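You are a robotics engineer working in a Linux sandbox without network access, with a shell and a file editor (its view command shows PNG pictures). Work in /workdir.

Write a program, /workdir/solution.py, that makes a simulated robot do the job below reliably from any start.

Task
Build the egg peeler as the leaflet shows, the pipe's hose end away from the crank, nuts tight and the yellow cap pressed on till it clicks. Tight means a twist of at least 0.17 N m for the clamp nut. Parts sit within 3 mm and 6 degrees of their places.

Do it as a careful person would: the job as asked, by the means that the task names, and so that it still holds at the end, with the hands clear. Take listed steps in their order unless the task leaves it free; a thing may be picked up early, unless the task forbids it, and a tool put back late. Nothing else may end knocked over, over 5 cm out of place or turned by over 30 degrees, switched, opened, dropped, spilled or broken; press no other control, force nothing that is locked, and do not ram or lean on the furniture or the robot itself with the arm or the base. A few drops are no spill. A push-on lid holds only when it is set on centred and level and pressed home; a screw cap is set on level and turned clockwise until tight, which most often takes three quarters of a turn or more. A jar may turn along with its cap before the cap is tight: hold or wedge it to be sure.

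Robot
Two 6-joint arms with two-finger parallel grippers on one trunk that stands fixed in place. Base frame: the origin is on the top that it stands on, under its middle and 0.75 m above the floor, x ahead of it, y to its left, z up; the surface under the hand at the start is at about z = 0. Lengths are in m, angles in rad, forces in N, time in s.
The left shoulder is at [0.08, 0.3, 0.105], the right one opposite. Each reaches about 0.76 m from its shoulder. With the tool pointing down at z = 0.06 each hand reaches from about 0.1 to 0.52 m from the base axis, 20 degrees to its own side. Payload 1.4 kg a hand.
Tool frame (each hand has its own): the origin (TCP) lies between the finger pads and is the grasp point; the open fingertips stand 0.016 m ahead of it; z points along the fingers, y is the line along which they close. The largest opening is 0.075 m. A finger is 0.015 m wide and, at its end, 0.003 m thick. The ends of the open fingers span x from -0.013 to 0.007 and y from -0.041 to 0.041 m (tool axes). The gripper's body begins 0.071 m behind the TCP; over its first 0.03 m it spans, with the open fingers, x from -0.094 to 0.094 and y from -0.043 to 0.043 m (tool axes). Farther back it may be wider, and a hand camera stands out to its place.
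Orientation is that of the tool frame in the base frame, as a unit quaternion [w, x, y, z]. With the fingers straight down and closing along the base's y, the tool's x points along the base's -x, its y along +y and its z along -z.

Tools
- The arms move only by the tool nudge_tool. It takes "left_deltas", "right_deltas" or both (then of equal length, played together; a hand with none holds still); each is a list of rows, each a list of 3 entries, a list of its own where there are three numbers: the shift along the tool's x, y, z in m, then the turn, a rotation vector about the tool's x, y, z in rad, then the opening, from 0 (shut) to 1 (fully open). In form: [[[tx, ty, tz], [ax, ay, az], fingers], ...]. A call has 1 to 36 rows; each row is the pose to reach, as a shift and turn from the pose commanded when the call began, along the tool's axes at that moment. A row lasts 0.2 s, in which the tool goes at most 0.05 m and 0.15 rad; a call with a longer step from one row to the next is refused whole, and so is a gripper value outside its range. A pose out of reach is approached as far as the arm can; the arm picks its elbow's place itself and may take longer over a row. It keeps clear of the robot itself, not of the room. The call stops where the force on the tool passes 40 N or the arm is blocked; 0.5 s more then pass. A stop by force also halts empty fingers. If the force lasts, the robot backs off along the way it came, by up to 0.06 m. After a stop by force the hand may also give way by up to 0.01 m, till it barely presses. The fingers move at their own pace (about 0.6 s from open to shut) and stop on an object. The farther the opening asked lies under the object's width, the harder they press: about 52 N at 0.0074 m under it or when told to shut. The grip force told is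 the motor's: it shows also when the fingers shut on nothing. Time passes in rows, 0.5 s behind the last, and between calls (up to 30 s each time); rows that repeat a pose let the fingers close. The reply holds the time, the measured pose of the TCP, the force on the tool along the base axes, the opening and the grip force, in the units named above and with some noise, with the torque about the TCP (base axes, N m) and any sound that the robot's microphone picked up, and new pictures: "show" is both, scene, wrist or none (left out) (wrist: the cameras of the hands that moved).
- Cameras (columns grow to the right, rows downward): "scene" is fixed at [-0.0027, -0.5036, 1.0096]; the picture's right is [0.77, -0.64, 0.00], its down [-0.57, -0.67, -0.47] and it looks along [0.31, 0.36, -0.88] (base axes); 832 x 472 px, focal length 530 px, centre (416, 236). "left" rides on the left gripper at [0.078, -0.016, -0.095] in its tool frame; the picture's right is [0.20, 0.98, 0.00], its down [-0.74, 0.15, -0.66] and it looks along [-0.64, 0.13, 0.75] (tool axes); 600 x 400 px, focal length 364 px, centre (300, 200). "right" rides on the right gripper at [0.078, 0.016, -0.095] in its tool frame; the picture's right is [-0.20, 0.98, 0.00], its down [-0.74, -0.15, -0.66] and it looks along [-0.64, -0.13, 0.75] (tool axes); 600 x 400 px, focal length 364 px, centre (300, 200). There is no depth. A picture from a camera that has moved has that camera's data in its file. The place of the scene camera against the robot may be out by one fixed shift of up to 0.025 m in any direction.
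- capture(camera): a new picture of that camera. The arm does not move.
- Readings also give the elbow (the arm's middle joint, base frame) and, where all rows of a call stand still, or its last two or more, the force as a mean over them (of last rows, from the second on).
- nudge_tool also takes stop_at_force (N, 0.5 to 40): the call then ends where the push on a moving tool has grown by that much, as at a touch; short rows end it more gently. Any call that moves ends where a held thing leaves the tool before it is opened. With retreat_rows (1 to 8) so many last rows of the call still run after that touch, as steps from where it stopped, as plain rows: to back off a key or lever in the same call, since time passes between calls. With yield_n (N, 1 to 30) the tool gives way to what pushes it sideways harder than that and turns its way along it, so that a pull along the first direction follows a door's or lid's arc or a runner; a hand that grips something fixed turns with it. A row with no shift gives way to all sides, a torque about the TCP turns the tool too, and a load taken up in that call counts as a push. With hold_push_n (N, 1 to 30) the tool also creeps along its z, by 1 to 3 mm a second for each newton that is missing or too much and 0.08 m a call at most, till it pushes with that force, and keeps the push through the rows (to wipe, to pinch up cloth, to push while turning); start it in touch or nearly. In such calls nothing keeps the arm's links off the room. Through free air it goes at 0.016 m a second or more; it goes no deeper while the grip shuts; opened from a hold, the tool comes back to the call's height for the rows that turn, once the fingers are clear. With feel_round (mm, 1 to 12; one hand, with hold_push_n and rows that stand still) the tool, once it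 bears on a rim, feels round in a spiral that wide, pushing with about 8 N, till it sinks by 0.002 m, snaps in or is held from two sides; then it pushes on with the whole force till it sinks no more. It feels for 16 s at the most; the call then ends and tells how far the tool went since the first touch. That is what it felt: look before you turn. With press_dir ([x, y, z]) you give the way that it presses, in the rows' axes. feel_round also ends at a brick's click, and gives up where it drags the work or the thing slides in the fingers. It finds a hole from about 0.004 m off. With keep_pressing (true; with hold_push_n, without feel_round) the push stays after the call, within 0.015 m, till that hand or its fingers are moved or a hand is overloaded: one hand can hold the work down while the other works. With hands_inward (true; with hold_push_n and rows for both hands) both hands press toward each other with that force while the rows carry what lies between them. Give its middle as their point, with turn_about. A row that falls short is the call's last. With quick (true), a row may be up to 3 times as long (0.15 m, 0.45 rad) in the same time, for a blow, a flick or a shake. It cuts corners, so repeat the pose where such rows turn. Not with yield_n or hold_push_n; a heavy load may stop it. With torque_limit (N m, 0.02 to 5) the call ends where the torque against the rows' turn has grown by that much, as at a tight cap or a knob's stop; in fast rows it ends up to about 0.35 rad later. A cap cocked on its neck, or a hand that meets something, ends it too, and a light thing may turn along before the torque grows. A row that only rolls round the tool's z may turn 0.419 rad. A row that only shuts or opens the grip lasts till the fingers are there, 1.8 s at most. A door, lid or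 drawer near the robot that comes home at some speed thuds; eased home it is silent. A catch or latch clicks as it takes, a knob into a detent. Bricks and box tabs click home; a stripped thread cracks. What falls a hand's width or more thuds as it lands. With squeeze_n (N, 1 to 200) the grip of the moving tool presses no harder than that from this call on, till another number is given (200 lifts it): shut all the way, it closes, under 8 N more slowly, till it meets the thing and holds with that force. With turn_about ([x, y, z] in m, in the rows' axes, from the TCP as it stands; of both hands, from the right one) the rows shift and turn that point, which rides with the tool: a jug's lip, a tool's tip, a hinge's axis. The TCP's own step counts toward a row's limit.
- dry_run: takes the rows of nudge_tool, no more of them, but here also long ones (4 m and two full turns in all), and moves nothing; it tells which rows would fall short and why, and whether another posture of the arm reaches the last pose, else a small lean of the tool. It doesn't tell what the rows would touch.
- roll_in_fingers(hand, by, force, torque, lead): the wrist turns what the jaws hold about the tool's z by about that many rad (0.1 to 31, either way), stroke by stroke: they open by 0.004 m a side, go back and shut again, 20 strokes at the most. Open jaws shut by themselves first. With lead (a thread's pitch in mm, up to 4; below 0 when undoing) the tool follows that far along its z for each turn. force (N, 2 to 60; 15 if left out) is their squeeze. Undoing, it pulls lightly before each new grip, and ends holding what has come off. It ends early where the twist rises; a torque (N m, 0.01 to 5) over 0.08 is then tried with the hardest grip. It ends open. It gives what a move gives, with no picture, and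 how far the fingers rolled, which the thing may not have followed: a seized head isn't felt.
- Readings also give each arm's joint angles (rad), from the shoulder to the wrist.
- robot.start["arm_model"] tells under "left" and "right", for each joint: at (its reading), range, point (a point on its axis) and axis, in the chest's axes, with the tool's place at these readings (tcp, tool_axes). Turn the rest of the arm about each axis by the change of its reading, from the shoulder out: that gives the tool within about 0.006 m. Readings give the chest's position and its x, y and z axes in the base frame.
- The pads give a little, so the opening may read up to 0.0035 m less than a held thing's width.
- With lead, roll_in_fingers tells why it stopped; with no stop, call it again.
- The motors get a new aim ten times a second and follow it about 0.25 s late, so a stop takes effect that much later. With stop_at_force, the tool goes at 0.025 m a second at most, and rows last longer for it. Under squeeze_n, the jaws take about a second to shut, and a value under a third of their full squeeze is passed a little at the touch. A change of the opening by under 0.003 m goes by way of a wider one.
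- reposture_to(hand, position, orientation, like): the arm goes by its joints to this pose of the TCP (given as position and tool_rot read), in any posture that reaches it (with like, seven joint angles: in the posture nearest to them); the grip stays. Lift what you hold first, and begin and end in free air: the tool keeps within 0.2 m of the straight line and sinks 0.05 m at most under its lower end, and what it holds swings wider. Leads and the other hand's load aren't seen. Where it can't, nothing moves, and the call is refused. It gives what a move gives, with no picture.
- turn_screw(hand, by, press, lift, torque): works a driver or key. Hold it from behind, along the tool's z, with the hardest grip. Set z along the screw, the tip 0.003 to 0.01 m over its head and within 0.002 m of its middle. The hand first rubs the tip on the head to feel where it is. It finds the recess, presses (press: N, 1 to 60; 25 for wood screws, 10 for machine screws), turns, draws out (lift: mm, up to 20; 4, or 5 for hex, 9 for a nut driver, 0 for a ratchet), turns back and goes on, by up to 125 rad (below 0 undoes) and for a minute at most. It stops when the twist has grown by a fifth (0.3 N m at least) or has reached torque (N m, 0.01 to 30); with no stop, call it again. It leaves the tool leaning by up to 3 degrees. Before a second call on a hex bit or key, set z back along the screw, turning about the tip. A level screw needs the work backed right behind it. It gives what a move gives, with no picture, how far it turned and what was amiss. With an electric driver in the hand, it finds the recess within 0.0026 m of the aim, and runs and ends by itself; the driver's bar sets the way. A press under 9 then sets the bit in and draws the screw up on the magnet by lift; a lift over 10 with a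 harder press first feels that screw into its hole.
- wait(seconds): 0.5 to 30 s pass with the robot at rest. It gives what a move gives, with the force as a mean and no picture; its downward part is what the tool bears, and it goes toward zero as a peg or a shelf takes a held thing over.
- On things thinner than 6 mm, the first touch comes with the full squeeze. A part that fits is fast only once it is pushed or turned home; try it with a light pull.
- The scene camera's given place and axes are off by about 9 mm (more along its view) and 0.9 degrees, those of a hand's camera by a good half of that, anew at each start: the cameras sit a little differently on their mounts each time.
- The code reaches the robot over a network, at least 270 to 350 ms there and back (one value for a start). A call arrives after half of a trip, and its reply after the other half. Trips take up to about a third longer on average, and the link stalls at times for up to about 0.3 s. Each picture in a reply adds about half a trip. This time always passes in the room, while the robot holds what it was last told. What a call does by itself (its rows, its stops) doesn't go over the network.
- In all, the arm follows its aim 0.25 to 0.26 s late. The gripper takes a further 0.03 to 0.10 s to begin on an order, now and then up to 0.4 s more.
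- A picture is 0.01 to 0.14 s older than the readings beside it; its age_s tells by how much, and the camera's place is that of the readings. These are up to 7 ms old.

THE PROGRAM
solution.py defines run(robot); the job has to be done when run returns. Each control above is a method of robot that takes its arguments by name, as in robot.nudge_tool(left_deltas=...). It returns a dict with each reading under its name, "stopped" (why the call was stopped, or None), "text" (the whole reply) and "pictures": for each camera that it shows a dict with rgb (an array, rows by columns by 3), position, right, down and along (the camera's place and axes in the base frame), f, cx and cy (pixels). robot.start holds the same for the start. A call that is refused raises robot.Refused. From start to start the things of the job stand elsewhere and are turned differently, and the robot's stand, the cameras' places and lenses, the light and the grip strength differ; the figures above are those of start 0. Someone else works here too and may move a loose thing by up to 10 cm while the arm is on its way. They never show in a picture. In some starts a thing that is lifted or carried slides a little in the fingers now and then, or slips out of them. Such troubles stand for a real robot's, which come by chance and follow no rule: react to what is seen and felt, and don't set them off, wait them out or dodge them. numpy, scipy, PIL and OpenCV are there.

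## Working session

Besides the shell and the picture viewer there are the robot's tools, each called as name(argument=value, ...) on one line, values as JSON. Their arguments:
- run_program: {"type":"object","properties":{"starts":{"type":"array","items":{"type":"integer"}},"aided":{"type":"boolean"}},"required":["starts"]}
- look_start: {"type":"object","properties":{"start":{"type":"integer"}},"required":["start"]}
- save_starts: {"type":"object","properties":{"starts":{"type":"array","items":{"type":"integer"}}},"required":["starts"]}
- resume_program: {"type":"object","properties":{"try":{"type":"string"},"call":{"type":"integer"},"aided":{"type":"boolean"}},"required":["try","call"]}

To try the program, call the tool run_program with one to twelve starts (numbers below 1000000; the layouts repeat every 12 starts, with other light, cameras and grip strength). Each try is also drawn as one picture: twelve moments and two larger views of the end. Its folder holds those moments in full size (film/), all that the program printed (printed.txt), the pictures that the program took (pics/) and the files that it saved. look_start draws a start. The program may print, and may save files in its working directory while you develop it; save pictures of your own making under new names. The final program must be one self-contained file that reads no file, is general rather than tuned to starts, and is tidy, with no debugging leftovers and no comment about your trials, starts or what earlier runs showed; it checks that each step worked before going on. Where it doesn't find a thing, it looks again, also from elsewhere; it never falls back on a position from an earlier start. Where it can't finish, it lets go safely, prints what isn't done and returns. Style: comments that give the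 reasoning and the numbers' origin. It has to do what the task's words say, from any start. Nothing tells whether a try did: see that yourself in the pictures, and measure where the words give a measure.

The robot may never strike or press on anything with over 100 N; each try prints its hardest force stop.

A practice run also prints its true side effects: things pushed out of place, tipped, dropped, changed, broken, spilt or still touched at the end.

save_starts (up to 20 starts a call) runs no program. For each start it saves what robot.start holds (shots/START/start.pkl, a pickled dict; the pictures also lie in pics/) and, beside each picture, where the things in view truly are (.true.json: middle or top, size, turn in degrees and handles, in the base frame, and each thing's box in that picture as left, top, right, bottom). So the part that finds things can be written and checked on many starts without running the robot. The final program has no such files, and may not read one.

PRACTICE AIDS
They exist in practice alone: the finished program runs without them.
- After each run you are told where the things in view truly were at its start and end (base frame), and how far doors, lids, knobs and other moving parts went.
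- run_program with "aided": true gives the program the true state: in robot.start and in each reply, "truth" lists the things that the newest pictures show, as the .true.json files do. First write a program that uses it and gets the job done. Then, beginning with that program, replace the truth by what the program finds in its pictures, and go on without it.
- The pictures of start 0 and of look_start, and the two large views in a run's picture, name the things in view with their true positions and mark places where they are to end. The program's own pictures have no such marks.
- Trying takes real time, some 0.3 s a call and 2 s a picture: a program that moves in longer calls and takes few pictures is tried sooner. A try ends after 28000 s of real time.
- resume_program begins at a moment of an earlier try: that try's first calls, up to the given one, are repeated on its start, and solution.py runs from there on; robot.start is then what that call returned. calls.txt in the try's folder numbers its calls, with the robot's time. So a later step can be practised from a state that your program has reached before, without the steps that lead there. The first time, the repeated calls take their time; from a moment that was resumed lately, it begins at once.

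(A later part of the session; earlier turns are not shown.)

```bash
cd /workdir && cat src/i_survey.py
```

```text
# ---------------------------------------------------------------- looking around

# Places on the table, 2 cm apart, that one of the arms can reach.
CELLS = np.array([(x, y, 0.012) for x in np.arange(0.02, 0.73, 0.02) for y in np.arange(-0.66, 0.67, 0.02)])
CELLS = CELLS[np.min([np.linalg.norm(CELLS - BASE[hand], axis=1) for hand in HANDS], axis=0) < 0.64]
CELLS = CELLS[np.min([np.linalg.norm(CELLS - T[:3, 3], axis=1) for _, T in ROBOT_PARTS], axis=0) > 0.06]

# Until they have been found, the frame and the parts may stand anywhere, and the leaflet anywhere
# at the back. While both arms move, each keeps to its half; else the other one is parked.
ANYTHING_LOW = (Shape([box((-100, 760), (-700, 700), (0, 108))]), np.eye(4))
ANY_LEAFLET = (Shape([slab((-700, 700), [(-480, 0), (-630, 270), (-760, 270), (-760, 0)])]), turn(EZ, np.pi / 2))
FENCE = Shape([box((-100, 430), (-40, 40), (0, 600))])
PARKED = {hand: np.array([1.0 * side, -0.3, 1.6, 1.3, 0, 0]) for hand, side in SIDE.items()}
PARKED_ARM = Shape([box((-105, 110), (-48, 48), (0, 420)), box((110, 340), (-60, 60), (0, 420))])


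def sharpness(points, cameras):
    """How well, from 0 to 1, cameras [..., 4, 4] show things at points, by distance and slant."""
    sight = np.float32(points) - np.float32(cameras[..., None, :3, 3])
    far = np.linalg.norm(sight, axis=-1)
    return np.minimum((0.27 / far) ** 2, 1) * ramp(-sight[..., 2] / far, 0.2, 0.6)


def rough_frames(view):
    """Poses that the frame may have in a picture; its two piers look alike from either end."""
    found = [T for _, T in Overhead(view, ROBOT_PARTS).search(FRAME, 0)[:3]]
    return found + [T @ shift(sum(PIERS) * MM) @ turn(EZ, np.pi) for T in found]


def around(places, spread):
    """Weights for CELLS: high near the places, and a little everywhere."""
    apart = np.linalg.norm(CELLS[:, None, :2] - np.array(places)[:, :2], axis=2).min(1)
    return np.exp(-0.5 * (apart / spread) ** 2) + 0.012


class Viewpoints:
    """Postures from which one arm can look at the table, on its own side and over everything."""

    def __init__(self, arm):
        self.arm = arm
        low, high = (-1.7, 0.1, 0.24, 2.0, -1.0, -2.0), (1.7, 0.44, 0.52, 3.5, 1.0, 2.0)
        q = bend_arm(*np.random.default_rng(0).uniform(low, high, (40000, 6)).T)
        q = q[(ease(q) > 0.08) & (crowding(arm.hand, np.nan_to_num(q)) < -0.01)][:6000]
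        relief = Relief(ROBOT_PARTS + [ANYTHING_LOW, ANY_LEAFLET, (FENCE, shift(y=-0.04 * SIDE[arm.hand]))])
        self.postures = q[clearance(relief, arm.true_tool(q), FULL_GAP, 14) > 0.03][:1500]
        # Directions from the camera, in steps of 10 pixels, in which the fingers leave the view free.
        slopes = np.stack([*np.meshgrid(np.arange(-29, 30), np.arange(-19, 16)), np.full((35, 59), 36.4)], -1)
        rays = apply(arm.mount, slopes.reshape(-1, 3))
        hidden = np.any([shape.hides(apply(inv(T), rays), apply(inv(T), arm.mount[:3, 3]), 3 * MM)
                         for shape, T in fingers_at(np.eye(4), FULL_GAP)], axis=0)
        self.free = np.pad(~hidden.reshape(35, 59), 1)
        self.freshness = np.ones(len(self.postures))

    def take(self, number):
        """That posture. It and those near it are passed over for the next few pictures."""
        eyes = (tool_pose(self.arm.hand, self.postures) @ self.arm.mount)[:, :3, 3]
        near = np.exp(-(np.linalg.norm(eyes - eyes[number], axis=1) / 0.07) ** 2)
        self.freshness = (0.1 + 0.9 * self.freshness) * (1 - near)
        return self.postures[number]

    def sights(self, points):
        """How well each posture shows each point."""
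        cameras = np.float32(self.arm.true_tool(self.postures) @ self.arm.mount)
        X = (np.float32(points) - cameras[:, None, :3, 3]) @ cameras[:, :3, :3]
        u, v = (np.clip(36.4 * X[..., k] / np.maximum(X[..., 2], 1e-3) + middle, 0, 2 * middle).astype(int)
                for k, middle in ((0, 30), (1, 20)))
        return self.free[np.minimum(v, 36), u] * sharpness(points, cameras)


class Lookout(Rig):
    """The robot with its picture of the table, and the ways to keep that up to date."""

    def __init__(self, robot):
        super().__init__(robot)
        self.scene = Scene()
        self.viewpoints = {arm: Viewpoints(arm) for arm in self.arms}
        self.sightings = []

    def relief(self, arm=None, without=(), both=False):
        """What an arm has to keep clear of; the other arm is parked, unless both move."""
        bodies = self.scene.bodies(without) + [ANY_LEAFLET] * bool(self.scene.missing([LEAFLET]))
        bodies += [ANYTHING_LOW] * bool(self.scene.missing([FRAME]))
        for hand in HANDS:
            if arm and hand != arm.hand:
                bodies.append((FENCE, shift(y=0.04 * SIDE[hand])) if both else
                              (PARKED_ARM, shift(*BASE[hand]) @ turn(EZ, PARKED[hand][0])))
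        return Relief(bodies)

    def park(self, arms):
        for arm in arms:
            if np.abs(arm.joints - PARKED[arm.hand]).max() > 0.1:
                self.travel({arm: (PARKED[arm.hand], self.relief())})

    def go(self, arm, q):
        self.park([other for other in self.arms if other is not arm])
        self.travel({arm: (q, self.relief(arm))})

    def look_from(self, goals):
        """Send arms to postures on their own sides, and take a picture with each."""
        self.travel({arm: (q, self.relief(arm, both=len(goals) > 1)) for arm, q in goals.items()})
        return self.looks(list(goals))

    def look_at(self, unseen, arms):
        """Take the pictures that show the most of what is unseen (a weight for each of CELLS,
        which is lowered by as much as they do show)."""
        goals, left, open_ = {}, unseen.copy(), unseen > 0.01 * unseen.max()
        for arm in arms:
            points = self.viewpoints[arm]
            sights = points.sights(CELLS[open_])
            way = np.abs(points.postures - arm.joints).max(1)
            best = (sights @ np.float32(left[open_]) * (1 - 0.04 * way) * points.freshness).argmax()
            goals[arm] = points.take(best)
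            left[open_] *= 1 - 0.8 * sights[best]
        views = self.look_from(goals)
        for view in views:
            unseen *= self.left_unseen(view)
        return views

    def left_unseen(self, view):
        """What a picture leaves of the chance that something lies at each of CELLS unnoticed."""
        left = 1 - 0.8 * view.shows(CELLS, self.scene.bodies(self.scene.of(TRAY))) * sharpness(CELLS, view.pose)
        for leaflet in self.scene.of(LEAFLET):
            x, y, _ = apply(inv(leaflet.pose), CELLS).T
            left[(x > 0.18) | ((x > 0.03) & (np.abs(y) < 0.2))] = 0
        return left

    def survey(self):
        views = self.find_frame()
        views += self.study_frame()
        unseen = np.ones(len(CELLS))
        for view in views:
            view.refresh()
            unseen *= self.left_unseen(view)
        for _ in range(4):
            views += self.look_at(unseen, self.arms)
        self.search((TRAY, LEAFLET, *PARTS), unseen, views)

    def find_frame(self):
        """Look at the middle of the table till the frame shows whole. The first pictures also
        tell where each camera sits on its gripper."""
        unseen = np.exp(-0.5 * (((CELLS - [0.35, 0, 0]) / [0.12, 0.17, 1]) ** 2).sum(1))
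        views, mounts, found = [], {}, []
        for round_ in range(8):
            new = self.look_at(unseen, self.arms)
            views += new
            for view in new:
                mount, score = measure_mount(view)
                if score > mounts.get(view.arm, 0):
                    mounts[view.arm], view.arm.measured_mount = score, mount
                    view.arm.set_errors(view.arm.errors)
                view.refresh()
                found += [(rate(view, FRAME, T, ROBOT_PARTS, (8, 5, 3, 1.5, 0.8), UNCALIBRATED), view)
                          for T in rough_frames(view)]
            match, view = max(found, key=lambda entry: entry[0].score * ramp(entry[0].share, 0.3, 0.9))
            if round_ > 0 and match.score * ramp(match.share, 0.3, 0.9) > 0.68 - 0.03 * round_:
                self.sightings.append(sighting(view, match))
                self.scene.things.append(Thing(FRAME, calibrate(self.arms, self.sightings)))
                self.sight_frame([other for other in views if other is not view])
                return views
        raise Trouble("the frame is not to be seen")

    def sight_frame(self, views):
        """Calibrate the arms further with those of the views that show the frame well."""
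        frame = self.scene.frame
        for view in views:
            view.refresh()
            matches = [rate(view, FRAME, T, ROBOT_PARTS, (8, 5, 3, 1.5, 0.8), UNCALIBRATED)
                       for T in (frame.pose, slid(view, FRAME.shape, frame.pose, 0.04))]
            match = max(matches, key=lambda match: match.score)
            if match.score > 0.6 and match.share > 0.4:
                self.sightings.append(sighting(view, match))
                frame.pose = calibrate(self.arms, self.sightings)

    def study_frame(self):
        """Look at the frame from postures that differ as much as they can in every joint."""
        views, tried = [], {arm: [s.joints for s in self.sightings if s.arm is arm] for arm in self.arms}
        for round_ in range(7):
            if round_ >= 3 and min(sum(s.arm is arm for s in self.sightings) for arm in self.arms) >= 5:
                break
            goals = {}
            for arm, points in self.viewpoints.items():
                sights = points.sights(apply(self.scene.frame.pose, thinned(FRAME.shape.edges, 60)[:, :3]))
                worth = (sights > 0).mean(1) ** 3 * sights.mean(1) ** 0.5
                good = points.postures[np.argsort(worth)[-70:]]
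                apart = (good[:, None] - np.array(tried[arm] + [np.full(6, 9)])) * [1, 1, 1, 1, 1, 0.4]
                goals[arm] = good[np.linalg.norm(apart, axis=2).min(1).argmax()]
                tried[arm].append(goals[arm])
            views += self.look_from(goals)
            self.sight_frame(views[-2:])
        return views

    def search(self, kinds, unseen, views):
        """Find what is missing of these kinds, in the views given and in as many more as it takes.
        The longer it takes, the fainter a find will do; each is checked from close by later."""
        overheads = []
        for least in (0.56, 0.54, 0.5, 0.46, 0.42, 0.38, 0.34, 0.34):
            hiders = self.scene.bodies(self.scene.of(TRAY))
            overheads += [Overhead(view, hiders) for view in views[len(overheads):]]
            self.scene.find([kind for kind in kinds if kind.facing], views, overheads, least - 0.14)
            self.scene.find([kind for kind in kinds if not kind.facing], views, overheads, least)
            if not self.scene.missing(kinds):
                return
            for _ in range(2):
                views += self.look_at(unseen, self.arms)

    def seek(self, kind, places):
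        """Search for what is missing of one kind, at first around some places."""
        self.park(self.arms)
        for arm in self.arms:
            arm.opening = 1.0
        unseen = around(places, 0.06) if len(places) else np.ones(len(CELLS))
        self.search([kind], unseen, self.look_at(unseen, self.arms) + self.look_at(unseen, self.arms))

    def fit_frame(self, view, known, starts=()):
        """The frame with all that is on it, as one more picture shows it. `known` is the inverse
        variance of its pose so far; the new one is returned."""
        frame = self.scene.frame
        hiders = self.scene.hiders(view, frame.pose, FRAME.radius, [frame] + self.scene.fitted) + view.arm.held(view)
        matches = [fit(view, self.scene.assembly(), T, known, (5, 3, 1.5, 0.8), hiders) for T in (frame.pose, *starts)]
        match = max(matches, key=lambda match: match.score + 0.05 * (match is matches[0]))
        note("  frame", match.score, match.share, gap_between(match.pose, frame.pose) * U)
        if match.score < 0.33 and match.share > 0.15:
            raise Missing(frame)
        self.scene.move_frame(match.pose)
        return np.linalg.inv(np.linalg.inv(match.certainty + known) + np.linalg.inv(leeway(0.3, 0.3, 0.1, 0.1)))

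    def place_frame(self, view):
        """The same for a first picture from another posture, in which the arm's errors differ."""
        start = slid(view, self.scene.assembly(), self.scene.frame.pose, 0.012, view.arm.held(view))
        return self.fit_frame(view, leeway(1.5, 1, 0.3, 0.4), [start])

    def seek_frame(self):
        self.park(self.arms)
        frame, whole = self.scene.frame, self.scene.assembly()
        unseen = around(apply(frame.pose, FRAME.shape.body), 0.03)
        for _ in range(6):
            found = [fit(view, whole, T, leeway(25, 1.5, 0.4, 8), (8, 5, 3, 1.5, 0.8), ROBOT_PARTS)
                     for view in self.look_at(unseen, [arm for arm in self.arms if not arm.load])
                     for T in [frame.pose] + rough_frames(view)]
            match = max(found, key=lambda match: match.score * ramp(match.share, 0.3, 0.7))
            note("  seek frame", match.score, match.share, gap_between(match.pose, frame.pose) * U)
            if match.score * ramp(match.share, 0.3, 0.7) > 0.48:
                return self.scene.move_frame(laid_flat(match.pose))
        raise Missing(frame)


UNCALIBRATED = leeway(30, 30, 6, 10)  # how far off a picture can be before the arm is calibrated
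```

```bash
cd /workdir && cat src/j_hands.py
```

```text
# ---------------------------------------------------------------- the leaflet

class Step:
    """A kind of part goes on a seat (mm, in the frame). It first meets what guides it `entry` mm
    higher, and is let go at `release`; by its own weight it comes to lie at `rest`."""

    def __init__(self, kind, place, entry, release=0, rest=0):
        self.kind, self.seat = kind, shift(*np.array(place) * MM)
        self.entry, self.release, self.rest = entry * MM, release * MM, rest * MM


MIDDLE = sum(PIERS) / 2
STAGES = [[Step(PAN, (MIDDLE, 0, 30), 66)],
          [Step(BLOCK, (x, 0, 63), 50) for x in PIERS],
          [Step(DRIVE, (MIDDLE, -ROLLER_Y, 62.5), 18)],
          [Step(IDLER, (MIDDLE, ROLLER_Y, 62.5), 18, 11)],  # no finger fits between the rollers
          [Step(CLAMP, (x, 0, 96), 24) for x in PIERS],
          [Step(NUT, (x, y * STUD_Y, 93), 14, 6, 6) for x in PIERS for y in BOTH],  # it rests on the thread
          [Step(GUARD, (MIDDLE, y * GUARD_Y, 81.3), 22) for y in BOTH],
          [Step(SPACER, (*SPINDLE_XY, 61), 58)],
          [Step(WHEEL, (*SPINDLE_XY, 84), 32)],
          [Step(CAP, (*SPINDLE_XY, 104), 10, 2.3, 2.3)],  # it rests on its catch
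          [Step(PIPE, (MIDDLE, 0, 132), 14)]]


# ---------------------------------------------------------------- taking parts and putting them down

# The fingers come square to a part with 4.5 mm to spare on each side; at a cost, with less.
# Where they can't get square to it they come at a slant, and tip it into line as they close.
Approach = namedtuple("Approach", "slant spare cost")
APPROACHES = [Approach(shift(z=8 * MM) @ turn(EX, angle * DEG) @ shift(z=-8 * MM), spare * MM, cost) for angle, spare, cost
              in ((0, 9, 0), (0, 4.5, 2), (-14, 15, 2.5), (14, 15, 2.5), (-26, 20, 4), (26, 20, 4))]

# One carry of a part: `grasp` is the tool's pose in the part's frame, and `stop` the place on
# the table where it is to be put down for another grasp, or None if it goes to its seat.
Carry = namedtuple("Carry", "cost arm grasp approach width stop")
REGRASP_COST = 3.5


def leaning_poses(kind, T):
    """Poses in which a part leans by 24 degrees on its lower edge, and falls back to T when let
    go (the spacer, the tallest, tips over at 40). So a part that lies on its side can be stood
    up without tilting the hand by 45 degrees, at which its body would meet the table."""
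    found = []
    for angle in np.arange(0, 360, 45) * DEG:
        U = nudged(T, np.r_[0, 0, 0, 24 * DEG * np.cos(angle), 24 * DEG * np.sin(angle), 0])
        found.append(shift(z=apply(T, kind.shape.corners)[:, 2].min() - apply(U, kind.shape.corners)[:, 2].min()) @ U)
    return found


class Hands(Lookout):

    def taking_costs(self, kind, T, reliefs, approach=APPROACHES[0]):
        """[arm, grasp, symmetry], for a part that lies at T."""
        tools, gaps = GRASPS[kind].tools @ approach.slant, GRASPS[kind].width + approach.spare
        return approach.cost + np.array([grasp_costs(arm, T, tools, gaps, relief, 0.012)
                                         for arm, relief in zip(self.arms, reliefs)])

    def seating_costs(self, arm, step, tools, widths, relief):
        goal = self.scene.frame.pose @ shift(z=step.release) @ step.seat
        return 1.5 * grasp_costs(arm, goal, tools, widths + 4 * MM, relief, step.entry - step.release + 6 * MM)

    def stops(self, kind, relief, rest):
        """Poses, well spread, in which a part can rest free on the table or on a tray."""
        poses = headings_of(kind, rest, 0.2 * kind.radius)
        reach = np.array([np.linalg.norm(CELLS - BASE[hand], axis=1) for hand in HANDS])
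        cramped = np.maximum(0.22 - reach.min(0), 0) + np.maximum(0.19 - np.linalg.norm(CELLS, axis=1), 0)
        cells = CELLS[np.argsort(np.abs(reach.max(0) - 0.37) + 2 * cramped)]
        found = []
        for T in poses:
            X = cells[:, None] + apply(T, thinned(kind.shape.edges, 120)[:, :3])
            ground = relief.under(X).min(1)
            free = (relief.under(X, 14).max(1) < ground + 0.5 * MM) & (ground < 9 * MM)
            for _ in range(max(4, 16 // len(poses))):
                if free.any():
                    k = free.argmax()
                    found.append(shift(*cells[k, :2], ground[k]) @ T)
                    free &= np.linalg.norm(cells - cells[k], axis=1) > 0.07
        return found

    def detours(self, thing):
        """Stops for a thing, and for each the number of the one in whose pose it comes to rest."""
        kind, relief = thing.kind, self.relief(None, [thing])
        stops = self.stops(kind, relief, kind.rests[0])
        ends = list(range(len(stops)))
        if thing.pose[2, 2] < 0.5:
            for end in ends[:3]:
                leaning = leaning_poses(kind, stops[end])
                stops, ends = stops + leaning, ends + [end] * len(leaning)
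            stops += self.stops(kind, relief, kind.rest_like(thing.pose))[::2]
            ends += range(len(ends), len(stops))
        return stops, ends

    def plan(self, thing, step, detours=True):
        """The first carry of the cheapest way to get a thing to its seat. Where no grasp suits
        both ends, that way leads over one or two stops on the table."""
        grasps, reliefs = GRASPS[thing.kind], [self.relief(arm, [thing]) for arm in self.arms]
        onward = np.array([self.seating_costs(arm, step, grasps.tools, grasps.width, relief).min(1)
                           for arm, relief in zip(self.arms, reliefs)])
        take = self.taking_costs(thing.kind, thing.pose, reliefs)[None]
        if (take[0].min(2) + onward).min() > onward.min() + 3:
            take = np.array([self.taking_costs(thing.kind, thing.pose, reliefs, way) for way in APPROACHES])
        first = take.min((0, 3)) + grasps.cost
        stops, via = [], np.zeros(onward.shape, int)
        if detours and (first + onward).min() > first.min() + REGRASP_COST + (grasps.cost + onward).min() + 1:
            stops, ends = self.detours(thing)
            there = np.array([self.taking_costs(thing.kind, T, reliefs).min(2) for T in stops])
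            for _ in range(2 * bool(stops)):
                from_stop = REGRASP_COST + (there[ends] + grasps.cost + onward).min((1, 2))
                ways = np.concatenate([onward[None], there + from_stop[:, None, None]])
                via, onward = np.where(ways.argmin(0) > 0, ways.argmin(0), via), ways.min(0)
        a, k = np.unravel_index((first + onward).argmin(), first.shape)
        way, symmetry = np.unravel_index(take[:, a, k].argmin(), take[:, a, k].shape)
        return Carry(first[a, k] + onward[a, k], self.arms[a], grasps.tools[k, symmetry] @ APPROACHES[way].slant,
                     APPROACHES[way], grasps.width[k], [None, *stops][via[a, k]])

    def over(self, arm, T, height):
        """The posture that has the tool so much over T. What the wrist can't keep upright of
        that height is made by leaning the whole arm back."""
        for share in (1, 0.75, 0.5, 0.25, 0):
            q = arm.joints_for(shift(z=share * height) @ T)
            if ease(q) > 0.03:
                break
        return q - [0, (1 - share) * height / np.linalg.norm((T[:3, 3] - BASE[arm.hand])[:2]), 0, 0, 0, 0]

    def rise(self, arm, height):
        path = through(np.array([arm.joints, self.over(arm, arm.tool, height / 2), self.over(arm, arm.tool, height)]), 4)
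        return self.play({arm: paced(arm.hand, path, 0.3)})

    def descend(self, arm, T):
        self.settle(arm, arm.true_tool(self.over(arm, T, 0.02)), 1.0 * MM)
        self.glide(arm, T)
        self.settle(arm, T, 1.2 * MM)

    def refit(self, view, thing, reach):
        hiders = self.scene.hiders(view, thing.pose, thing.kind.radius, [thing] + self.scene.of(TRAY))
        matches = [rate(view, thing.kind, T, hiders, (6, 4, 2.5, 1.5, 0.8), leeway(6, 2, 4, 8))
                   for T in (thing.pose, slid(view, thing.shape, thing.pose, reach, hiders))]
        return max(matches, key=lambda match: match.score)

    def inspect(self, thing, arm, reach):
        """Bring a thing's pose up to date from where the hand is."""
        match = self.refit(self.look(arm), thing, reach)
        note(" see", thing.kind.name, arm.hand, match.score, match.share, gap_between(match.pose, thing.pose) * U)
        if match.score < 0.33:
            raise Missing(thing)
        thing.pose = match.pose

    def approach(self, thing, step):
        """Hover over a thing, and settle on a carry that the robot can make."""
        arm = None
        for _ in range(14):
            carry = self.plan(thing, step)
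            if not np.isfinite(carry.cost):
                break
            T = thing.pose @ carry.grasp
            if carry.arm is not arm:
                arm = carry.arm
                arm.opening = 1.0
                self.go(arm, self.over(arm, T, 0.075))
                self.inspect(thing, arm, 0.015)
            elif crowding(arm.hand, arm.joints_for(T)) < -0.03 or self.can_reach(arm, arm.joints_for(T)):
                return carry
            else:
                arm.setbacks.append(T)
        raise Awkward(thing)

    def pick(self, thing, step):
        carry = self.approach(thing, step)
        arm = carry.arm
        note("PICK", thing.kind.name, arm.hand, carry.cost, thing.place / MM, carry.grasp[:3, 3] / MM, (thing.pose @ carry.grasp)[:3, 2] * 10, carry.stop is not None and carry.stop[:3, 3] / MM)
        self.go(arm, self.over(arm, thing.pose @ carry.grasp, 0.03))
        before = thing.pose
        self.inspect(thing, arm, 0.004)
        thing.pose = thing.kind.nearest(thing.pose, before)
        T = thing.pose @ carry.grasp
        arm.opening = min((carry.width + carry.approach.spare) / FULL_GAP, 1)
        self.descend(arm, T)
        self.grip(arm, 0)
        note(" gap", arm.gap / MM, carry.width / MM, "off", gap_between(arm.tool, T) * U)
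        if not (arm.grips and -2 * MM < carry.width - arm.gap < 4 * MM):  # the pads give by up to 3.5 mm
            arm.setbacks.append(T)
            self.let_go(arm)
            raise Trouble(f"the fingers missed the {thing.kind.name}")
        arm.load, arm.width, arm.taken_at, thing.held = thing, arm.gap, arm.tool, True
        arm.hold = inv(arm.tool) @ T @ carry.approach.slant @ inv(carry.grasp)
        self.lift_clear(arm)
        return carry

    def lift_clear(self, arm):
        """Go straight up till the hand and its load are off all pegs, studs and slots."""
        sunk = -clearance(self.relief(), arm.tool[None], arm.gap, 2, arm.load_points())[0]
        self.rise(arm, np.clip(sunk + 0.012, 0.028, 0.09))

    def let_go(self, arm):
        """Open a little and go up."""
        self.relax(arm)
        self.grip(arm, arm.gap + 0.006)
        if arm.load:
            arm.load.pose, arm.load.held, arm.load = arm.tool @ arm.hold, False, None
        self.rise(arm, 0.04)

    def fit_load(self, view):
        """Find the held part in the picture. The pads centre it and set it square to them, but
        it may have slid down between them, and pivoted about the line on which they close."""
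        arm = view.arm
        if not arm.grips:
            raise Trouble(f"the {arm.load.kind.name} has slipped out")
        axes = np.kron(np.eye(2), view.tool[:3, :3])
        prior = axes @ np.diag(1 / np.r_[np.array([3, 0.4, 2]) * MM, np.array([1.5, 4, 1.5]) * DEG] ** 2) @ axes.T
        hiders = self.scene.hiders(view, view.tool @ arm.hold, arm.load.kind.radius, self.scene.of(TRAY))
        down = -view.tool[2, :3] * [1, 0, 1]
        best = None
        for drop, pivot in itertools.product(np.arange(0, 31, 5) * MM, np.array([0, -8, 8, -18, 18]) * DEG):
            T = view.tool @ turn(EY, pivot) @ shift(*drop * down) @ arm.hold
            match = fit(view, arm.load.shape, T, prior, (9, 6, 4, 2.5, 1.5, 0.8), hiders)
            if best is None or match.score * ramp(match.share, 0.05, 0.2) > best.score + 0.05:
                best = match
            if best.score > 0.55:
                break
        hold = arm.load.kind.nearest(inv(view.tool) @ best.pose, arm.hold)
        note("  load", best.score, best.share, gap_between(hold, arm.hold) * U)
        if best.score > 0.3:
            arm.hold = hold

    def set_down(self, arm, stop):
        """Stand the load on the table: at that stop, or else where it suits the way it is held."""
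        thing, relief = arm.load, self.relief(arm)
        for height in (0.05, 0.014):
            T = self.cheapest(arm, [stop], relief)
            if T is None:
                T = self.cheapest(arm, self.detours(thing)[0], relief)
            if T is None:
                return self.put_back(arm)
            stop = T @ arm.hold
            self.go(arm, self.over(arm, T, height))
            self.fit_load(self.look(arm))
        T = thing.kind.nearest(stop, arm.tool @ arm.hold) @ inv(arm.hold)
        self.settle(arm, shift(z=8 * MM) @ T, 1.0 * MM)
        self.glide(arm, shift(z=-2.5 * MM) @ T, 0.15, stop_at_force=8)
        note("SET", thing.kind.name, stop[:3, 3] / MM, gap_between(arm.tool, T) * U, self.stopped[:60])
        self.let_go(arm)
        thing.pose = self.scene.at_rest(thing.kind, stop)

    def put_back(self, arm):
        """Lower a load that sits askew in the fingers where it came from, till it touches."""
        note("PUT BACK")
        self.go(arm, self.over(arm, arm.taken_at, 0.06))
        self.glide(arm, arm.taken_at, 0.15, stop_at_force=6)
        self.let_go(arm)

    def cheapest(self, arm, places, relief):
        """The best tool pose that has the load at one of the places, if there is any."""
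        tools = (GRASPS[arm.load.kind].symmetries @ inv(arm.hold))[None]
        options = [(cost, T @ tool) for T in places for cost, tool in
                   zip(grasp_costs(arm, T, tools, np.array([arm.width + 6 * MM]), relief, 0.015)[0], tools[0])]
        cost, T = min(options, key=lambda option: option[0], default=(np.inf, None))
        return T if np.isfinite(cost) else None
```

```bash
cd /workdir && cat src/k_fit.py src/l_job.py; cat lib.py edit.py
```

```text
# ---------------------------------------------------------------- fitting parts to the frame

class Fitter(Hands):

    def seat_pose(self, step, height):
        return self.scene.frame.pose @ shift(z=height) @ step.seat

    def seating(self, arm, step):
        """The best tool pose for putting the load, as it is held now, on its seat."""
        tools = (GRASPS[step.kind].symmetries @ inv(arm.hold))[None]
        cost = self.seating_costs(arm, step, tools, np.array([arm.width]), self.relief(arm))[0]
        if not np.isfinite(cost.min()):
            raise Trouble(f"the {step.kind.name} can't be fitted as it is held")
        tools = self.seat_pose(step, 0) @ tools[0]
        return tools[np.argmin(cost + 0.5 * np.linalg.norm(tools[:, :3, :3] - arm.tool[:3, :3], axis=(1, 2)))]

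    def onto(self, arm, step, height):
        """The tool pose that has the load so much over its seat, turned no more than it must be."""
        return step.kind.nearest(self.seat_pose(step, height), arm.tool @ arm.hold) @ inv(arm.hold)

    def off_seat(self, step, T, height):
        """How far a part at T is from being so much over its seat: a shift and a turn."""
        return gap_between(T, step.kind.nearest(self.seat_pose(step, height), T))

    def clear_view(self, view):
        """That view if it shows enough of the frame past the load, else one from a little aside."""
        arm, whole, relief = view.arm, self.scene.assembly(), self.relief(view.arm)

        def worth(q):
            imagined = copy.copy(view)
            imagined.joints = q
            imagined.refresh()
            return min(imagined.edges_of(whole, self.scene.frame.pose, arm.held(imagined), 300)[1], 0.4)

        if worth(view.joints) > 0.22:
            return view
        options = [(0.0, view.joints)]
        for far, angle in itertools.product((0.05, 0.09, 0.14), np.arange(0, 360, 45) * DEG):
            q = self.over(arm, shift(far * np.cos(angle), far * np.sin(angle)) @ view.tool, 0.015)
            if ease(q) > 0.03 and crowding(arm.hand, q) < -0.01 \
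                    and clearance(relief, arm.true_tool(q[None]), arm.gap, 6, arm.load_points()) > 0.012:
                options.append((worth(q) - 1.5 * far, q))
        self.go(arm, max(options, key=lambda option: option[0])[1])
        return self.look(arm)

    def bring(self, arm, step):
        """Carry the load to just over its seat; tell how well the frame's place is known there."""
        self.go(arm, self.over(arm, shift(z=step.entry) @ self.seating(arm, step), 0.035))
        view = self.look(arm)
        self.fit_load(view)
        known = self.place_frame(self.clear_view(view))
        self.go(arm, arm.joints_for(shift(z=step.entry + 6 * MM) @ self.seating(arm, step)))
        return known

    def line_up(self, arm, step, known):
        """Hold the load 3 mm over its entry, within the 0.4 to 0.9 mm of play that the parts have."""
        for _ in range(5):
            self.settle(arm, self.onto(arm, step, step.entry + 3 * MM), 0.4 * MM)
            view = self.look(arm)
            self.fit_load(view)
            known = self.fit_frame(view, known)
            off = self.off_seat(step, arm.tool @ arm.hold, step.entry + 3 * MM)
            note("  off", off * U)
            if np.linalg.norm(off[:2]) < 0.55 * MM and np.linalg.norm(off[3:]) < 0.6 * DEG and abs(off[2]) < 2 * MM:
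                break
        return known

    def lower(self, arm, step):
        """Lower the load till something bears it, and see whether it is down and square."""
        beyond = 3 * MM * (step.release == step.rest)
        self.glide(arm, self.onto(arm, step, step.release - beyond), 0.15, stop_at_force=8)
        note(" down", self.off_seat(step, arm.tool @ arm.hold, step.release) * U, arm.force, self.stopped[:60])
        self.fit_load(self.look(arm))
        off = self.off_seat(step, arm.tool @ arm.hold, step.release)
        return np.linalg.norm(off[:2]) < 2.5 * MM and off[2] < 2.5 * MM and np.linalg.norm(off[3:]) < 3 * DEG

    def wriggle(self, arm, step, radius):
        """Rub a load that has caught round in a spiral, pushing with about 4 N (the arm gives by
        1 mm a newton), and turn it to and fro by as much as moves its ends that far."""
        self.relax(arm)
        middle = self.onto(arm, step, self.off_seat(step, arm.tool @ arm.hold, 0)[2] - 4 * MM) @ arm.hold
        share, angle = np.sin(np.linspace(0.2, 3, 34)), np.arange(34) * 0.7
        twist = 0.5 * radius / max(step.kind.radius, 0.05) * np.sin(0.37 * angle)
        path = [nudged(middle, s * np.array([radius * np.cos(a), radius * np.sin(a), 0, 0, 0, t])) @ inv(arm.hold)
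                for s, a, t in zip(share, angle, twist)]
        self.play({arm: tool_pose(arm.hand, self.led(arm, np.array([arm.tool] + path)))})
        note(" wriggled", self.off_seat(step, arm.tool @ arm.hold, step.release) * U, arm.force, self.stopped[:60])

    def insert(self, arm, step):
        known = self.bring(arm, step)
        for radius in (2 * MM, 3 * MM, 4 * MM):
            known = self.line_up(arm, step, known)
            if self.lower(arm, step):
                return
            self.wriggle(arm, step, radius)
            if self.lower(arm, step):
                return
            self.relax(arm)
            height = self.off_seat(step, arm.tool @ arm.hold, 0)[2]
            self.glide(arm, shift(z=step.entry + 5 * MM - height) @ arm.tool)
            known = self.bring(arm, step)
        raise Trouble(f"the {step.kind.name} does not go onto its seat")

    def see_on_seat(self, view, thing, step, expected):
        """Find a part that has been let go at its seat, or has stuck on the way down to it."""
        hiders = self.scene.hiders(view, self.seat_pose(step, 0), thing.kind.radius, [thing] + self.scene.of(TRAY))
        best = None
        for height in [expected, *np.arange(0, step.entry + 5 * MM, 5 * MM)]:
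            match = rate(view, thing.kind, self.seat_pose(step, height), hiders, (5, 3, 1.5, 0.8), leeway(1, 3, 2, 2))
            if best is None or match.score > best.score + 0.08:
                best = match
            if best.score > 0.6:
                break
        note(" seated", thing.kind.name, best.score, best.share, self.off_seat(step, best.pose, expected) * U)
        return best

    def check_seat(self, arm, thing, step):
        """Count a part as fitted if it is seen within the task's 3 mm and well within 6 degrees."""
        thing.pose = self.seat_pose(step, step.rest)
        for _ in range(2):
            view = self.look(arm)
            self.place_frame(view)
            match = self.see_on_seat(view, thing, step, step.rest)
            off = self.off_seat(step, match.pose, step.rest)
            if match.score > 0.33 and np.linalg.norm(off[:3]) < 3 * MM and np.linalg.norm(off[3:]) < 4 * DEG:
                thing.seat, thing.pose = shift(z=step.rest) @ step.seat, self.seat_pose(step, step.rest)
                return
            self.rise(arm, 0.03)
        if match.score < 0.33:
            raise Missing(thing)
        thing.pose = match.pose
        raise Trouble(f"the {thing.kind.name} is not down on its seat")

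    def plan_strokes(self, nut, step):
        """The arm, and the tool poses over the nut's seat, of the longest easy clockwise stroke.
        The hand stays 2.5 mm high, so that the pads cover the nut all along its 6 mm of thread."""
        leans = turns(1, np.pi + np.arange(-50, 51, 5) * DEG) @ shift(PAD_MIDDLE, 0, -11 * MM)
        tools = shift(z=2.5 * MM) @ turns(2, -np.arange(0, 2 * np.pi, STROKE_STEP)) @ leans[:, None]
        best = (0,)
        for arm in self.arms:
            cost = np.tile(grasp_costs(arm, self.seat_pose(step, 0), tools, np.full(len(tools), NUT_OPENING),
                                       self.relief(arm, [nut]), 0.004), 2)
            for n in range(4, 20):
                worst = sliding_window_view(cost, n, axis=1).max(-1)
                k, first = np.unravel_index(worst.argmin(), worst.shape)
                worth = (n - 1) / (2.5 + worst[k, first])
                if worth > best[0]:
                    best = worth, arm, tools[k, np.arange(first, first + n) % tools.shape[1]]
        if len(best) == 1:
            raise Trouble("no hand can turn the nut")
        return best[1:]

    def stroke(self, arm, tools):
        """Turn the nut through these poses or till it resists, open and go back; tell how far
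        it went, and whether its twist stopped it."""
        self.settle(arm, tools[0], 1.8 * MM)
        start, path = arm.tool, arm.joints_for(tools)
        path += joint_angles(arm.hand, arm.aim) - arm.joints
        rows = np.linspace(0, len(path) - 1, int(strides(tools).sum() / 0.93) + 2)
        ahead = [np.interp(rows, np.arange(len(path)), angles) for angles in path.T]
        arm.opening = 0.0
        self.play({arm: np.array([arm.aim, *tool_pose(arm.hand, np.transpose(ahead))[1:]])}, torque_limit=NUT_TWIST)
        turned, stopped = -gap_between(arm.tool, start)[5], self.stopped
        note("   stroke", turned / DEG, gap_between(arm.tool, start)[:3] / MM, arm.gap / MM, arm.torque[2], stopped[:70])
        if not arm.grips or (stopped and "torque" not in stopped):
            raise Trouble("the fingers came off the nut")
        arm.opening = NUT_OPENING / FULL_GAP
        back = path[max(int(turned / STROKE_STEP - 0.5), 0)::-1]
        self.play({arm: np.array([arm.aim, *paced(arm.hand, np.r_[[joint_angles(arm.hand, arm.aim)], back], 2.4)])},
                  quick=True)
        return turned, bool(stopped)

    def tighten(self, nut, step):
        arm, tools = self.plan_strokes(nut, step)
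        note("TURN", arm.hand, len(tools) * 7.5 - 7.5, (self.seat_pose(step, 0) @ tools[0])[:3, 2] * 10, tools[0][:3, 3] / MM)
        arm.opening = NUT_OPENING / FULL_GAP
        self.go(arm, self.over(arm, self.seat_pose(step, 0) @ tools[len(tools) // 2], 0.03))
        self.place_frame(self.look(arm))
        tools = self.seat_pose(step, 0) @ tools
        self.go(arm, self.over(arm, tools[0], 0.022))
        self.descend(arm, tools[0])
        total, held_fast = 0.0, 0
        while held_fast < 2:  # the second stroke in a row that the twist stops has to stop at once
            if total > 11 * 2 * np.pi or (QUICK and total > QUICK):
                if QUICK:
                    return self.rise(arm, 0.04)
                raise Trouble("the nut turns without getting tight")
            turned, resisted = self.stroke(arm, tools)
            total += turned + 5 * DEG
            held_fast = resisted * (held_fast + 1 if turned < 15 * DEG else 1)
        self.rise(arm, 0.04)
        nut.seat = step.seat
        view = self.look(arm)
        self.place_frame(view)
        match = self.see_on_seat(view, nut, step, 0)
        note("TIGHT", total / 2 / np.pi)
        if match.score < 0.33 or self.off_seat(step, match.pose, 0)[2] > 2.5 * MM:
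            raise Trouble("the nut resists before it is down")

    def press_home(self, cap, step):
        """Press on the middle of the cap with the shut fingers, 3 N more each time, till it clicks."""
        grasps, relief = GRASPS[CAP], self.relief()
        tips = FINGER[1].corners[:2] * [1, 0, 1]
        tools = grasps.tools[:, :24].copy()
        lowest = tips[(tools[..., 2, :3] @ tips.T).argmin(-1)]
        tools[..., :3, 3] = [0, 0, 5 * MM] - (tools[..., :3, :3] @ lowest[..., None])[..., 0]
        above = self.seat_pose(step, step.rest + 6 * MM)
        costs = np.array([grasp_costs(arm, above, tools, 0 * grasps.width, relief, 0.015)
                          + 0.2 * np.linalg.norm(above[:3, :3] @ tools[..., :3, :3] - arm.tool[:3, :3], axis=(2, 3))
                          for arm in self.arms])
        if not np.isfinite(costs.min()):
            raise Trouble("no hand can press the cap")
        a, k, spin = np.unravel_index(costs.argmin(), costs.shape)
        arm = self.arms[a]
        arm.opening = 0.0
        self.go(arm, self.over(arm, above @ tools[k, spin], 0.02))
        self.place_frame(self.look(arm))
        self.settle(arm, self.seat_pose(step, step.rest + 3 * MM) @ tools[k, spin], 0.8 * MM)
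        for _ in range(14):
            if "snap" in self.heard or "click" in self.heard or not self.glide(arm, shift(z=-3 * MM) @ arm.tool):
                break
            note("  press", arm.force, gap_between(arm.tool, self.seat_pose(step, 0) @ tools[k, spin]) * U, self.heard)
        self.relax(arm)
        self.rise(arm, 0.04)
        if "snap" not in self.heard and "click" not in self.heard:
            raise Trouble("the cap has not clicked")


STROKE_STEP = 7.5 * DEG
NUT_OPENING = 0.029  # 3 mm to spare on each side of a nut
NUT_TWIST = 0.32  # the task's 0.17 N m, and up to 0.1 N m that the wrist's friction adds to the reading
QUICK = 0


# ---------------------------------------------------------------- the job

class Job(Fitter):

    def __init__(self, robot):
        super().__init__(robot)
        self.placed = {}  # the part that is on each step's seat
        self.done = set()

    def choose(self, steps):
        """Of the parts and seats that are left of one stage, the pair to begin with."""
        kind = steps[0].kind
        if not self.scene.loose(kind):
            self.seek(kind, [])
        things = self.scene.loose(kind)
        if not things:
            raise Trouble(f"no {kind.name} is to be seen")
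        if len(things) == len(steps) == 1:
            return things[0], steps[0]
        costs = np.minimum([[self.plan(thing, step, False).cost for step in steps] for thing in things], 15)
        i, j = min(zip(*linear_sum_assignment(costs)), key=lambda pair: costs[pair])
        return things[i], steps[j]

    def advance(self, steps):
        """Do one of these steps, or bring a part nearer to its seat."""
        step = next((step for step in steps if step in self.placed), None)
        if step is None:
            thing, step = self.choose(steps)
            carry = self.pick(thing, step)
            if carry.stop is not None:
                return self.set_down(carry.arm, carry.stop)
            self.heard = ""
            self.insert(carry.arm, step)
            self.let_go(carry.arm)
            self.check_seat(carry.arm, thing, step)
            self.placed[step] = thing
        thing = self.placed[step]
        if step.kind is NUT:
            self.tighten(thing, step)
        elif step.kind is CAP:
            self.press_home(thing, step)
        thing.seat, thing.pose = step.seat, self.seat_pose(step, 0)
        self.done.add(step)

    def free_hands(self):
        """Take each hand off whatever it is at. A load that has slipped out is returned, with the
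        way that it was carried."""
        lost = []
        for arm in self.arms:
            if arm.load and not arm.grips:
                lost.append((arm.load, np.linspace(arm.load.place, (arm.tool @ arm.hold)[:3, 3], 8)))
                arm.load = None
            if not arm.load and arm.opening == 0:
                self.let_go(arm)
            elif clearance(self.relief(), arm.tool[None], arm.gap, 4, arm.load_points()) < 0.012:
                self.relax(arm)
                self.lift_clear(arm)
        return lost

    def recover(self, trouble):
        """Get back to empty hands and a true picture of the table."""
        lost = self.free_hands()
        thing = getattr(trouble, "thing", None)
        if thing is self.scene.frame:
            self.seek_frame()
        elif thing is not None and thing in self.scene.things:
            lost.append((thing, [thing.place]))
            if isinstance(trouble, Missing):
                self.scene.mirages.append(thing)
        for thing, _ in lost:
            self.scene.things.remove(thing)
        for arm in self.arms:
            if arm.load:
                self.fit_load(self.look(arm))
                self.set_down(arm, arm.load.pose)
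        for thing, places in lost:
            self.seek(thing.kind, places)

    def build(self, steps):
        """Do one stage of the leaflet, taking up again whatever goes wrong."""
        trouble = None
        for _ in range(8 + 4 * len(steps)):
            try:
                if trouble:
                    self.recover(trouble)
                    trouble = None
                self.advance([step for step in steps if step not in self.done])
            except Trouble as new:
                note("TROUBLE", new)
                trouble = new
            if self.done.issuperset(steps):
                return
        raise trouble or Trouble(f"the {steps[0].kind.name} can't be brought to its seat")

    def stand_clear(self):
        self.free_hands()
        for arm in self.arms:
            if arm.load:
                self.put_back(arm)
        self.park(self.arms)


def run(robot):
    job = Job(robot)
    try:
        job.survey()
        for steps in STAGES:
            job.build(steps)
    except Trouble as trouble:
        left = [step.kind.name for steps in STAGES for step in steps if step not in job.done]
        print(f"Gave up, as {trouble}. Not done: {', '.join(left)}.")
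    try:
        job.stand_clear()
    except Trouble as trouble:
        print(f"The hands are not clear: {trouble}.")
import os; os.environ.setdefault('OPENBLAS_NUM_THREADS','1')
import glob,pickle,time,sys
_src=''.join(open(f).read() for f in sorted(glob.glob('/workdir/src/*.py')))
open('/tmp/all_%d.py'%os.getuid(),'w').write(_src)
exec(compile(_src,'/tmp/all_%d.py'%os.getuid(),'exec'))
np.set_printoptions(precision=2,suppress=True,linewidth=170)
U=np.array([1000]*3+[1/DEG]*3)
def draw(v,items,s=1,gam=0.8,hiders=()):
    im=np.clip(255*(np.maximum(v.image[:,:,::-1],0)/255.)**gam,0,255).astype(np.uint8); im=cv2.resize(im,None,fx=s,fy=s,interpolation=cv2.INTER_CUBIC)
    for sh,T in items:
        E,_=v.edges_of(sh,T,hiders,3000)
        for u in (v.pixels(apply(T,E[:,:3]))+0.5)*s-0.5: cv2.circle(im,tuple(int(x) for x in np.round(u*16)),9,(255,0,255),-1,cv2.LINE_AA,4)
    return im
def truths(L):
    out={}
    for r in L:
        for t in r.get('truth',[]): out[(t['name'],tuple(np.round(t['centre'],2)))]=t
    return list(out.values())
KINDS={k.name:k for k in PARTS+(FRAME,TRAY,LEAFLET)}
def load_job(robot,s):
    J=Job(robot); C=pickle.load(open(f'/workdir/runs/009_start{s}/cal2.pkl','rb')); L0=pickle.load(open(f'/workdir/shots/{s}/start.pkl','rb'))
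    for arm in J.arms:
        arm.first_joints=Arm(arm.hand,L0).joints; arm.measured_mount=C[arm.hand][0]; arm.set_errors(C[arm.hand][1])
    for n,T in pickle.load(open(f'/workdir/runs/009_start{s}/things.pkl','rb')):
        th=Thing(KINDS[n],T if KINDS[n] in PARTS else laid_flat(T),1)
        if n=='tray': th.shape=FITTED_TRAYS['left' if T[1,3]>0 else 'right']
        J.scene.things.append(th)
    return J
class Fake:
    def __init__(s,n): s.start=pickle.load(open(f'/workdir/shots/{n}/start.pkl','rb'))
def note(*a):
    print(*[(f'{x:.2f}' if isinstance(x,(float,np.floating)) else np.array2string(x,precision=1,suppress_small=True,separator=' ').replace('  ',' ') if isinstance(x,np.ndarray) else x) for x in a])
def sub(f,a,b):
    f='/workdir/src/'+f if '/' not in f else f
    s=open(f).read(); assert s.count(a)==1,(f,a,s.count(a)); open(f,'w').write(s.replace(a,b))
def between(f,a,b,new):
    f='/workdir/src/'+f; s=open(f).read(); i=s.index(a); j=s.index(b,i) if b else len(s); open(f,'w').write(s[:i]+new+s[j:])
```

run_program(starts=[1,2,6,8], aided=true)

```text
start 1: the simulator could not run this start; take another

start 2: the program ran to its end; ended at 595 s after 202 calls; force stops 0; side effects: none; picture: runs/024_start2/film.png
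truly, at the start (base frame, m): peeler frame middle [0.331, 0.107, 0.053], turned -100.0 degrees; shell pan middle [0.27, 0.375, 0.022], turned 39.0 degrees; bearing block middle [0.368, 0.578, 0.013], turned 95.0 degrees; bearing block middle [0.131, 0.153, 0.013], turned 131.0 degrees; drive roller middle [0.369, 0.408, 0.026], turned -90.0 degrees; idle roller middle [0.424, 0.418, 0.026], turned -90.0 degrees; spray pipe middle [0.569, 0.449, 0.009], turned 103.0 degrees; bearing clamp middle [0.315, -0.399, 0.032], turned -61.0 degrees; side guard middle [0.435, -0.17, 0.031], turned -90.0 degrees; bearing clamp middle [0.146, -0.013, 0.032], turned 169.0 degrees; side guard middle [0.49, -0.17, 0.031], turned -90.0 degrees; crank wheel middle [0.501, -0.381, 0.024], turned 43.0 degrees; clamp nut middle [0.383, -0.149, 0.015], turned 29.0 degrees; clamp nut middle [0.21, -0.161, 0.011], turned 3.0 degrees; clamp nut middle [0.295, -0.206, 0.015], turned 171.0 degrees; clamp nut middle [0.36, -0.202, 0.015], turned 69.0 degrees
truly, at the end (base frame, m): peeler frame middle [0.331, 0.107, 0.053], turned -100.0 degrees; shell pan middle [0.426, 0.048, 0.014], turned -110.0 degrees; bearing block middle [0.368, 0.578, 0.013], turned 95.0 degrees; bearing block middle [0.131, 0.153, 0.013], turned 131.0 degrees; drive roller middle [0.369, 0.408, 0.026], turned -90.0 degrees; idle roller middle [0.424, 0.418, 0.026], turned -90.0 degrees; spray pipe middle [0.569, 0.449, 0.009], turned 103.0 degrees; bearing clamp middle [0.315, -0.399, 0.032], turned -61.0 degrees; side guard middle [0.435, -0.17, 0.031], turned -90.0 degrees; bearing clamp middle [0.146, -0.013, 0.032], turned 169.0 degrees; side guard middle [0.49, -0.17, 0.031], turned -90.0 degrees; spacer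 middle [0.34, -0.103, 0.021], turned -84.0 degrees; clamp nut middle [0.383, -0.149, 0.015], turned 29.0 degrees; clamp nut middle [0.21, -0.161, 0.011], turned 3.0 degrees; clamp nut middle [0.295, -0.206, 0.015], turned 171.0 degrees; clamp nut middle [0.36, -0.202, 0.015], turned 69.0 degrees
EXC Trouble('the hand does not get where it should') settle:1483 < descend:1903 < pick:1950 < advance:2295 < build:2353 | raise Trouble("the hand does not get where it should")
done 0 calls 201 t 595.1 real 470 | 68:the shell pan can't be fitted as it is held | 94:the fingers missed the shell pan | 103:the hand does not get where it should | 107:the shell pan is not where it was | 122:the hand does not get where it should | 125:a move was cut short: out of reach | 139:the fingers missed the shell pan | 142:the shell pan is not where it was | 165:the fingers missed the shell pan | 182:the fingers missed the shell pan | 183:a move was cut short: out of reach | 192:the hand does not get where it should

start 6: the simulator could not run this start; take another

start 8: the simulator could not run this start; take another
```

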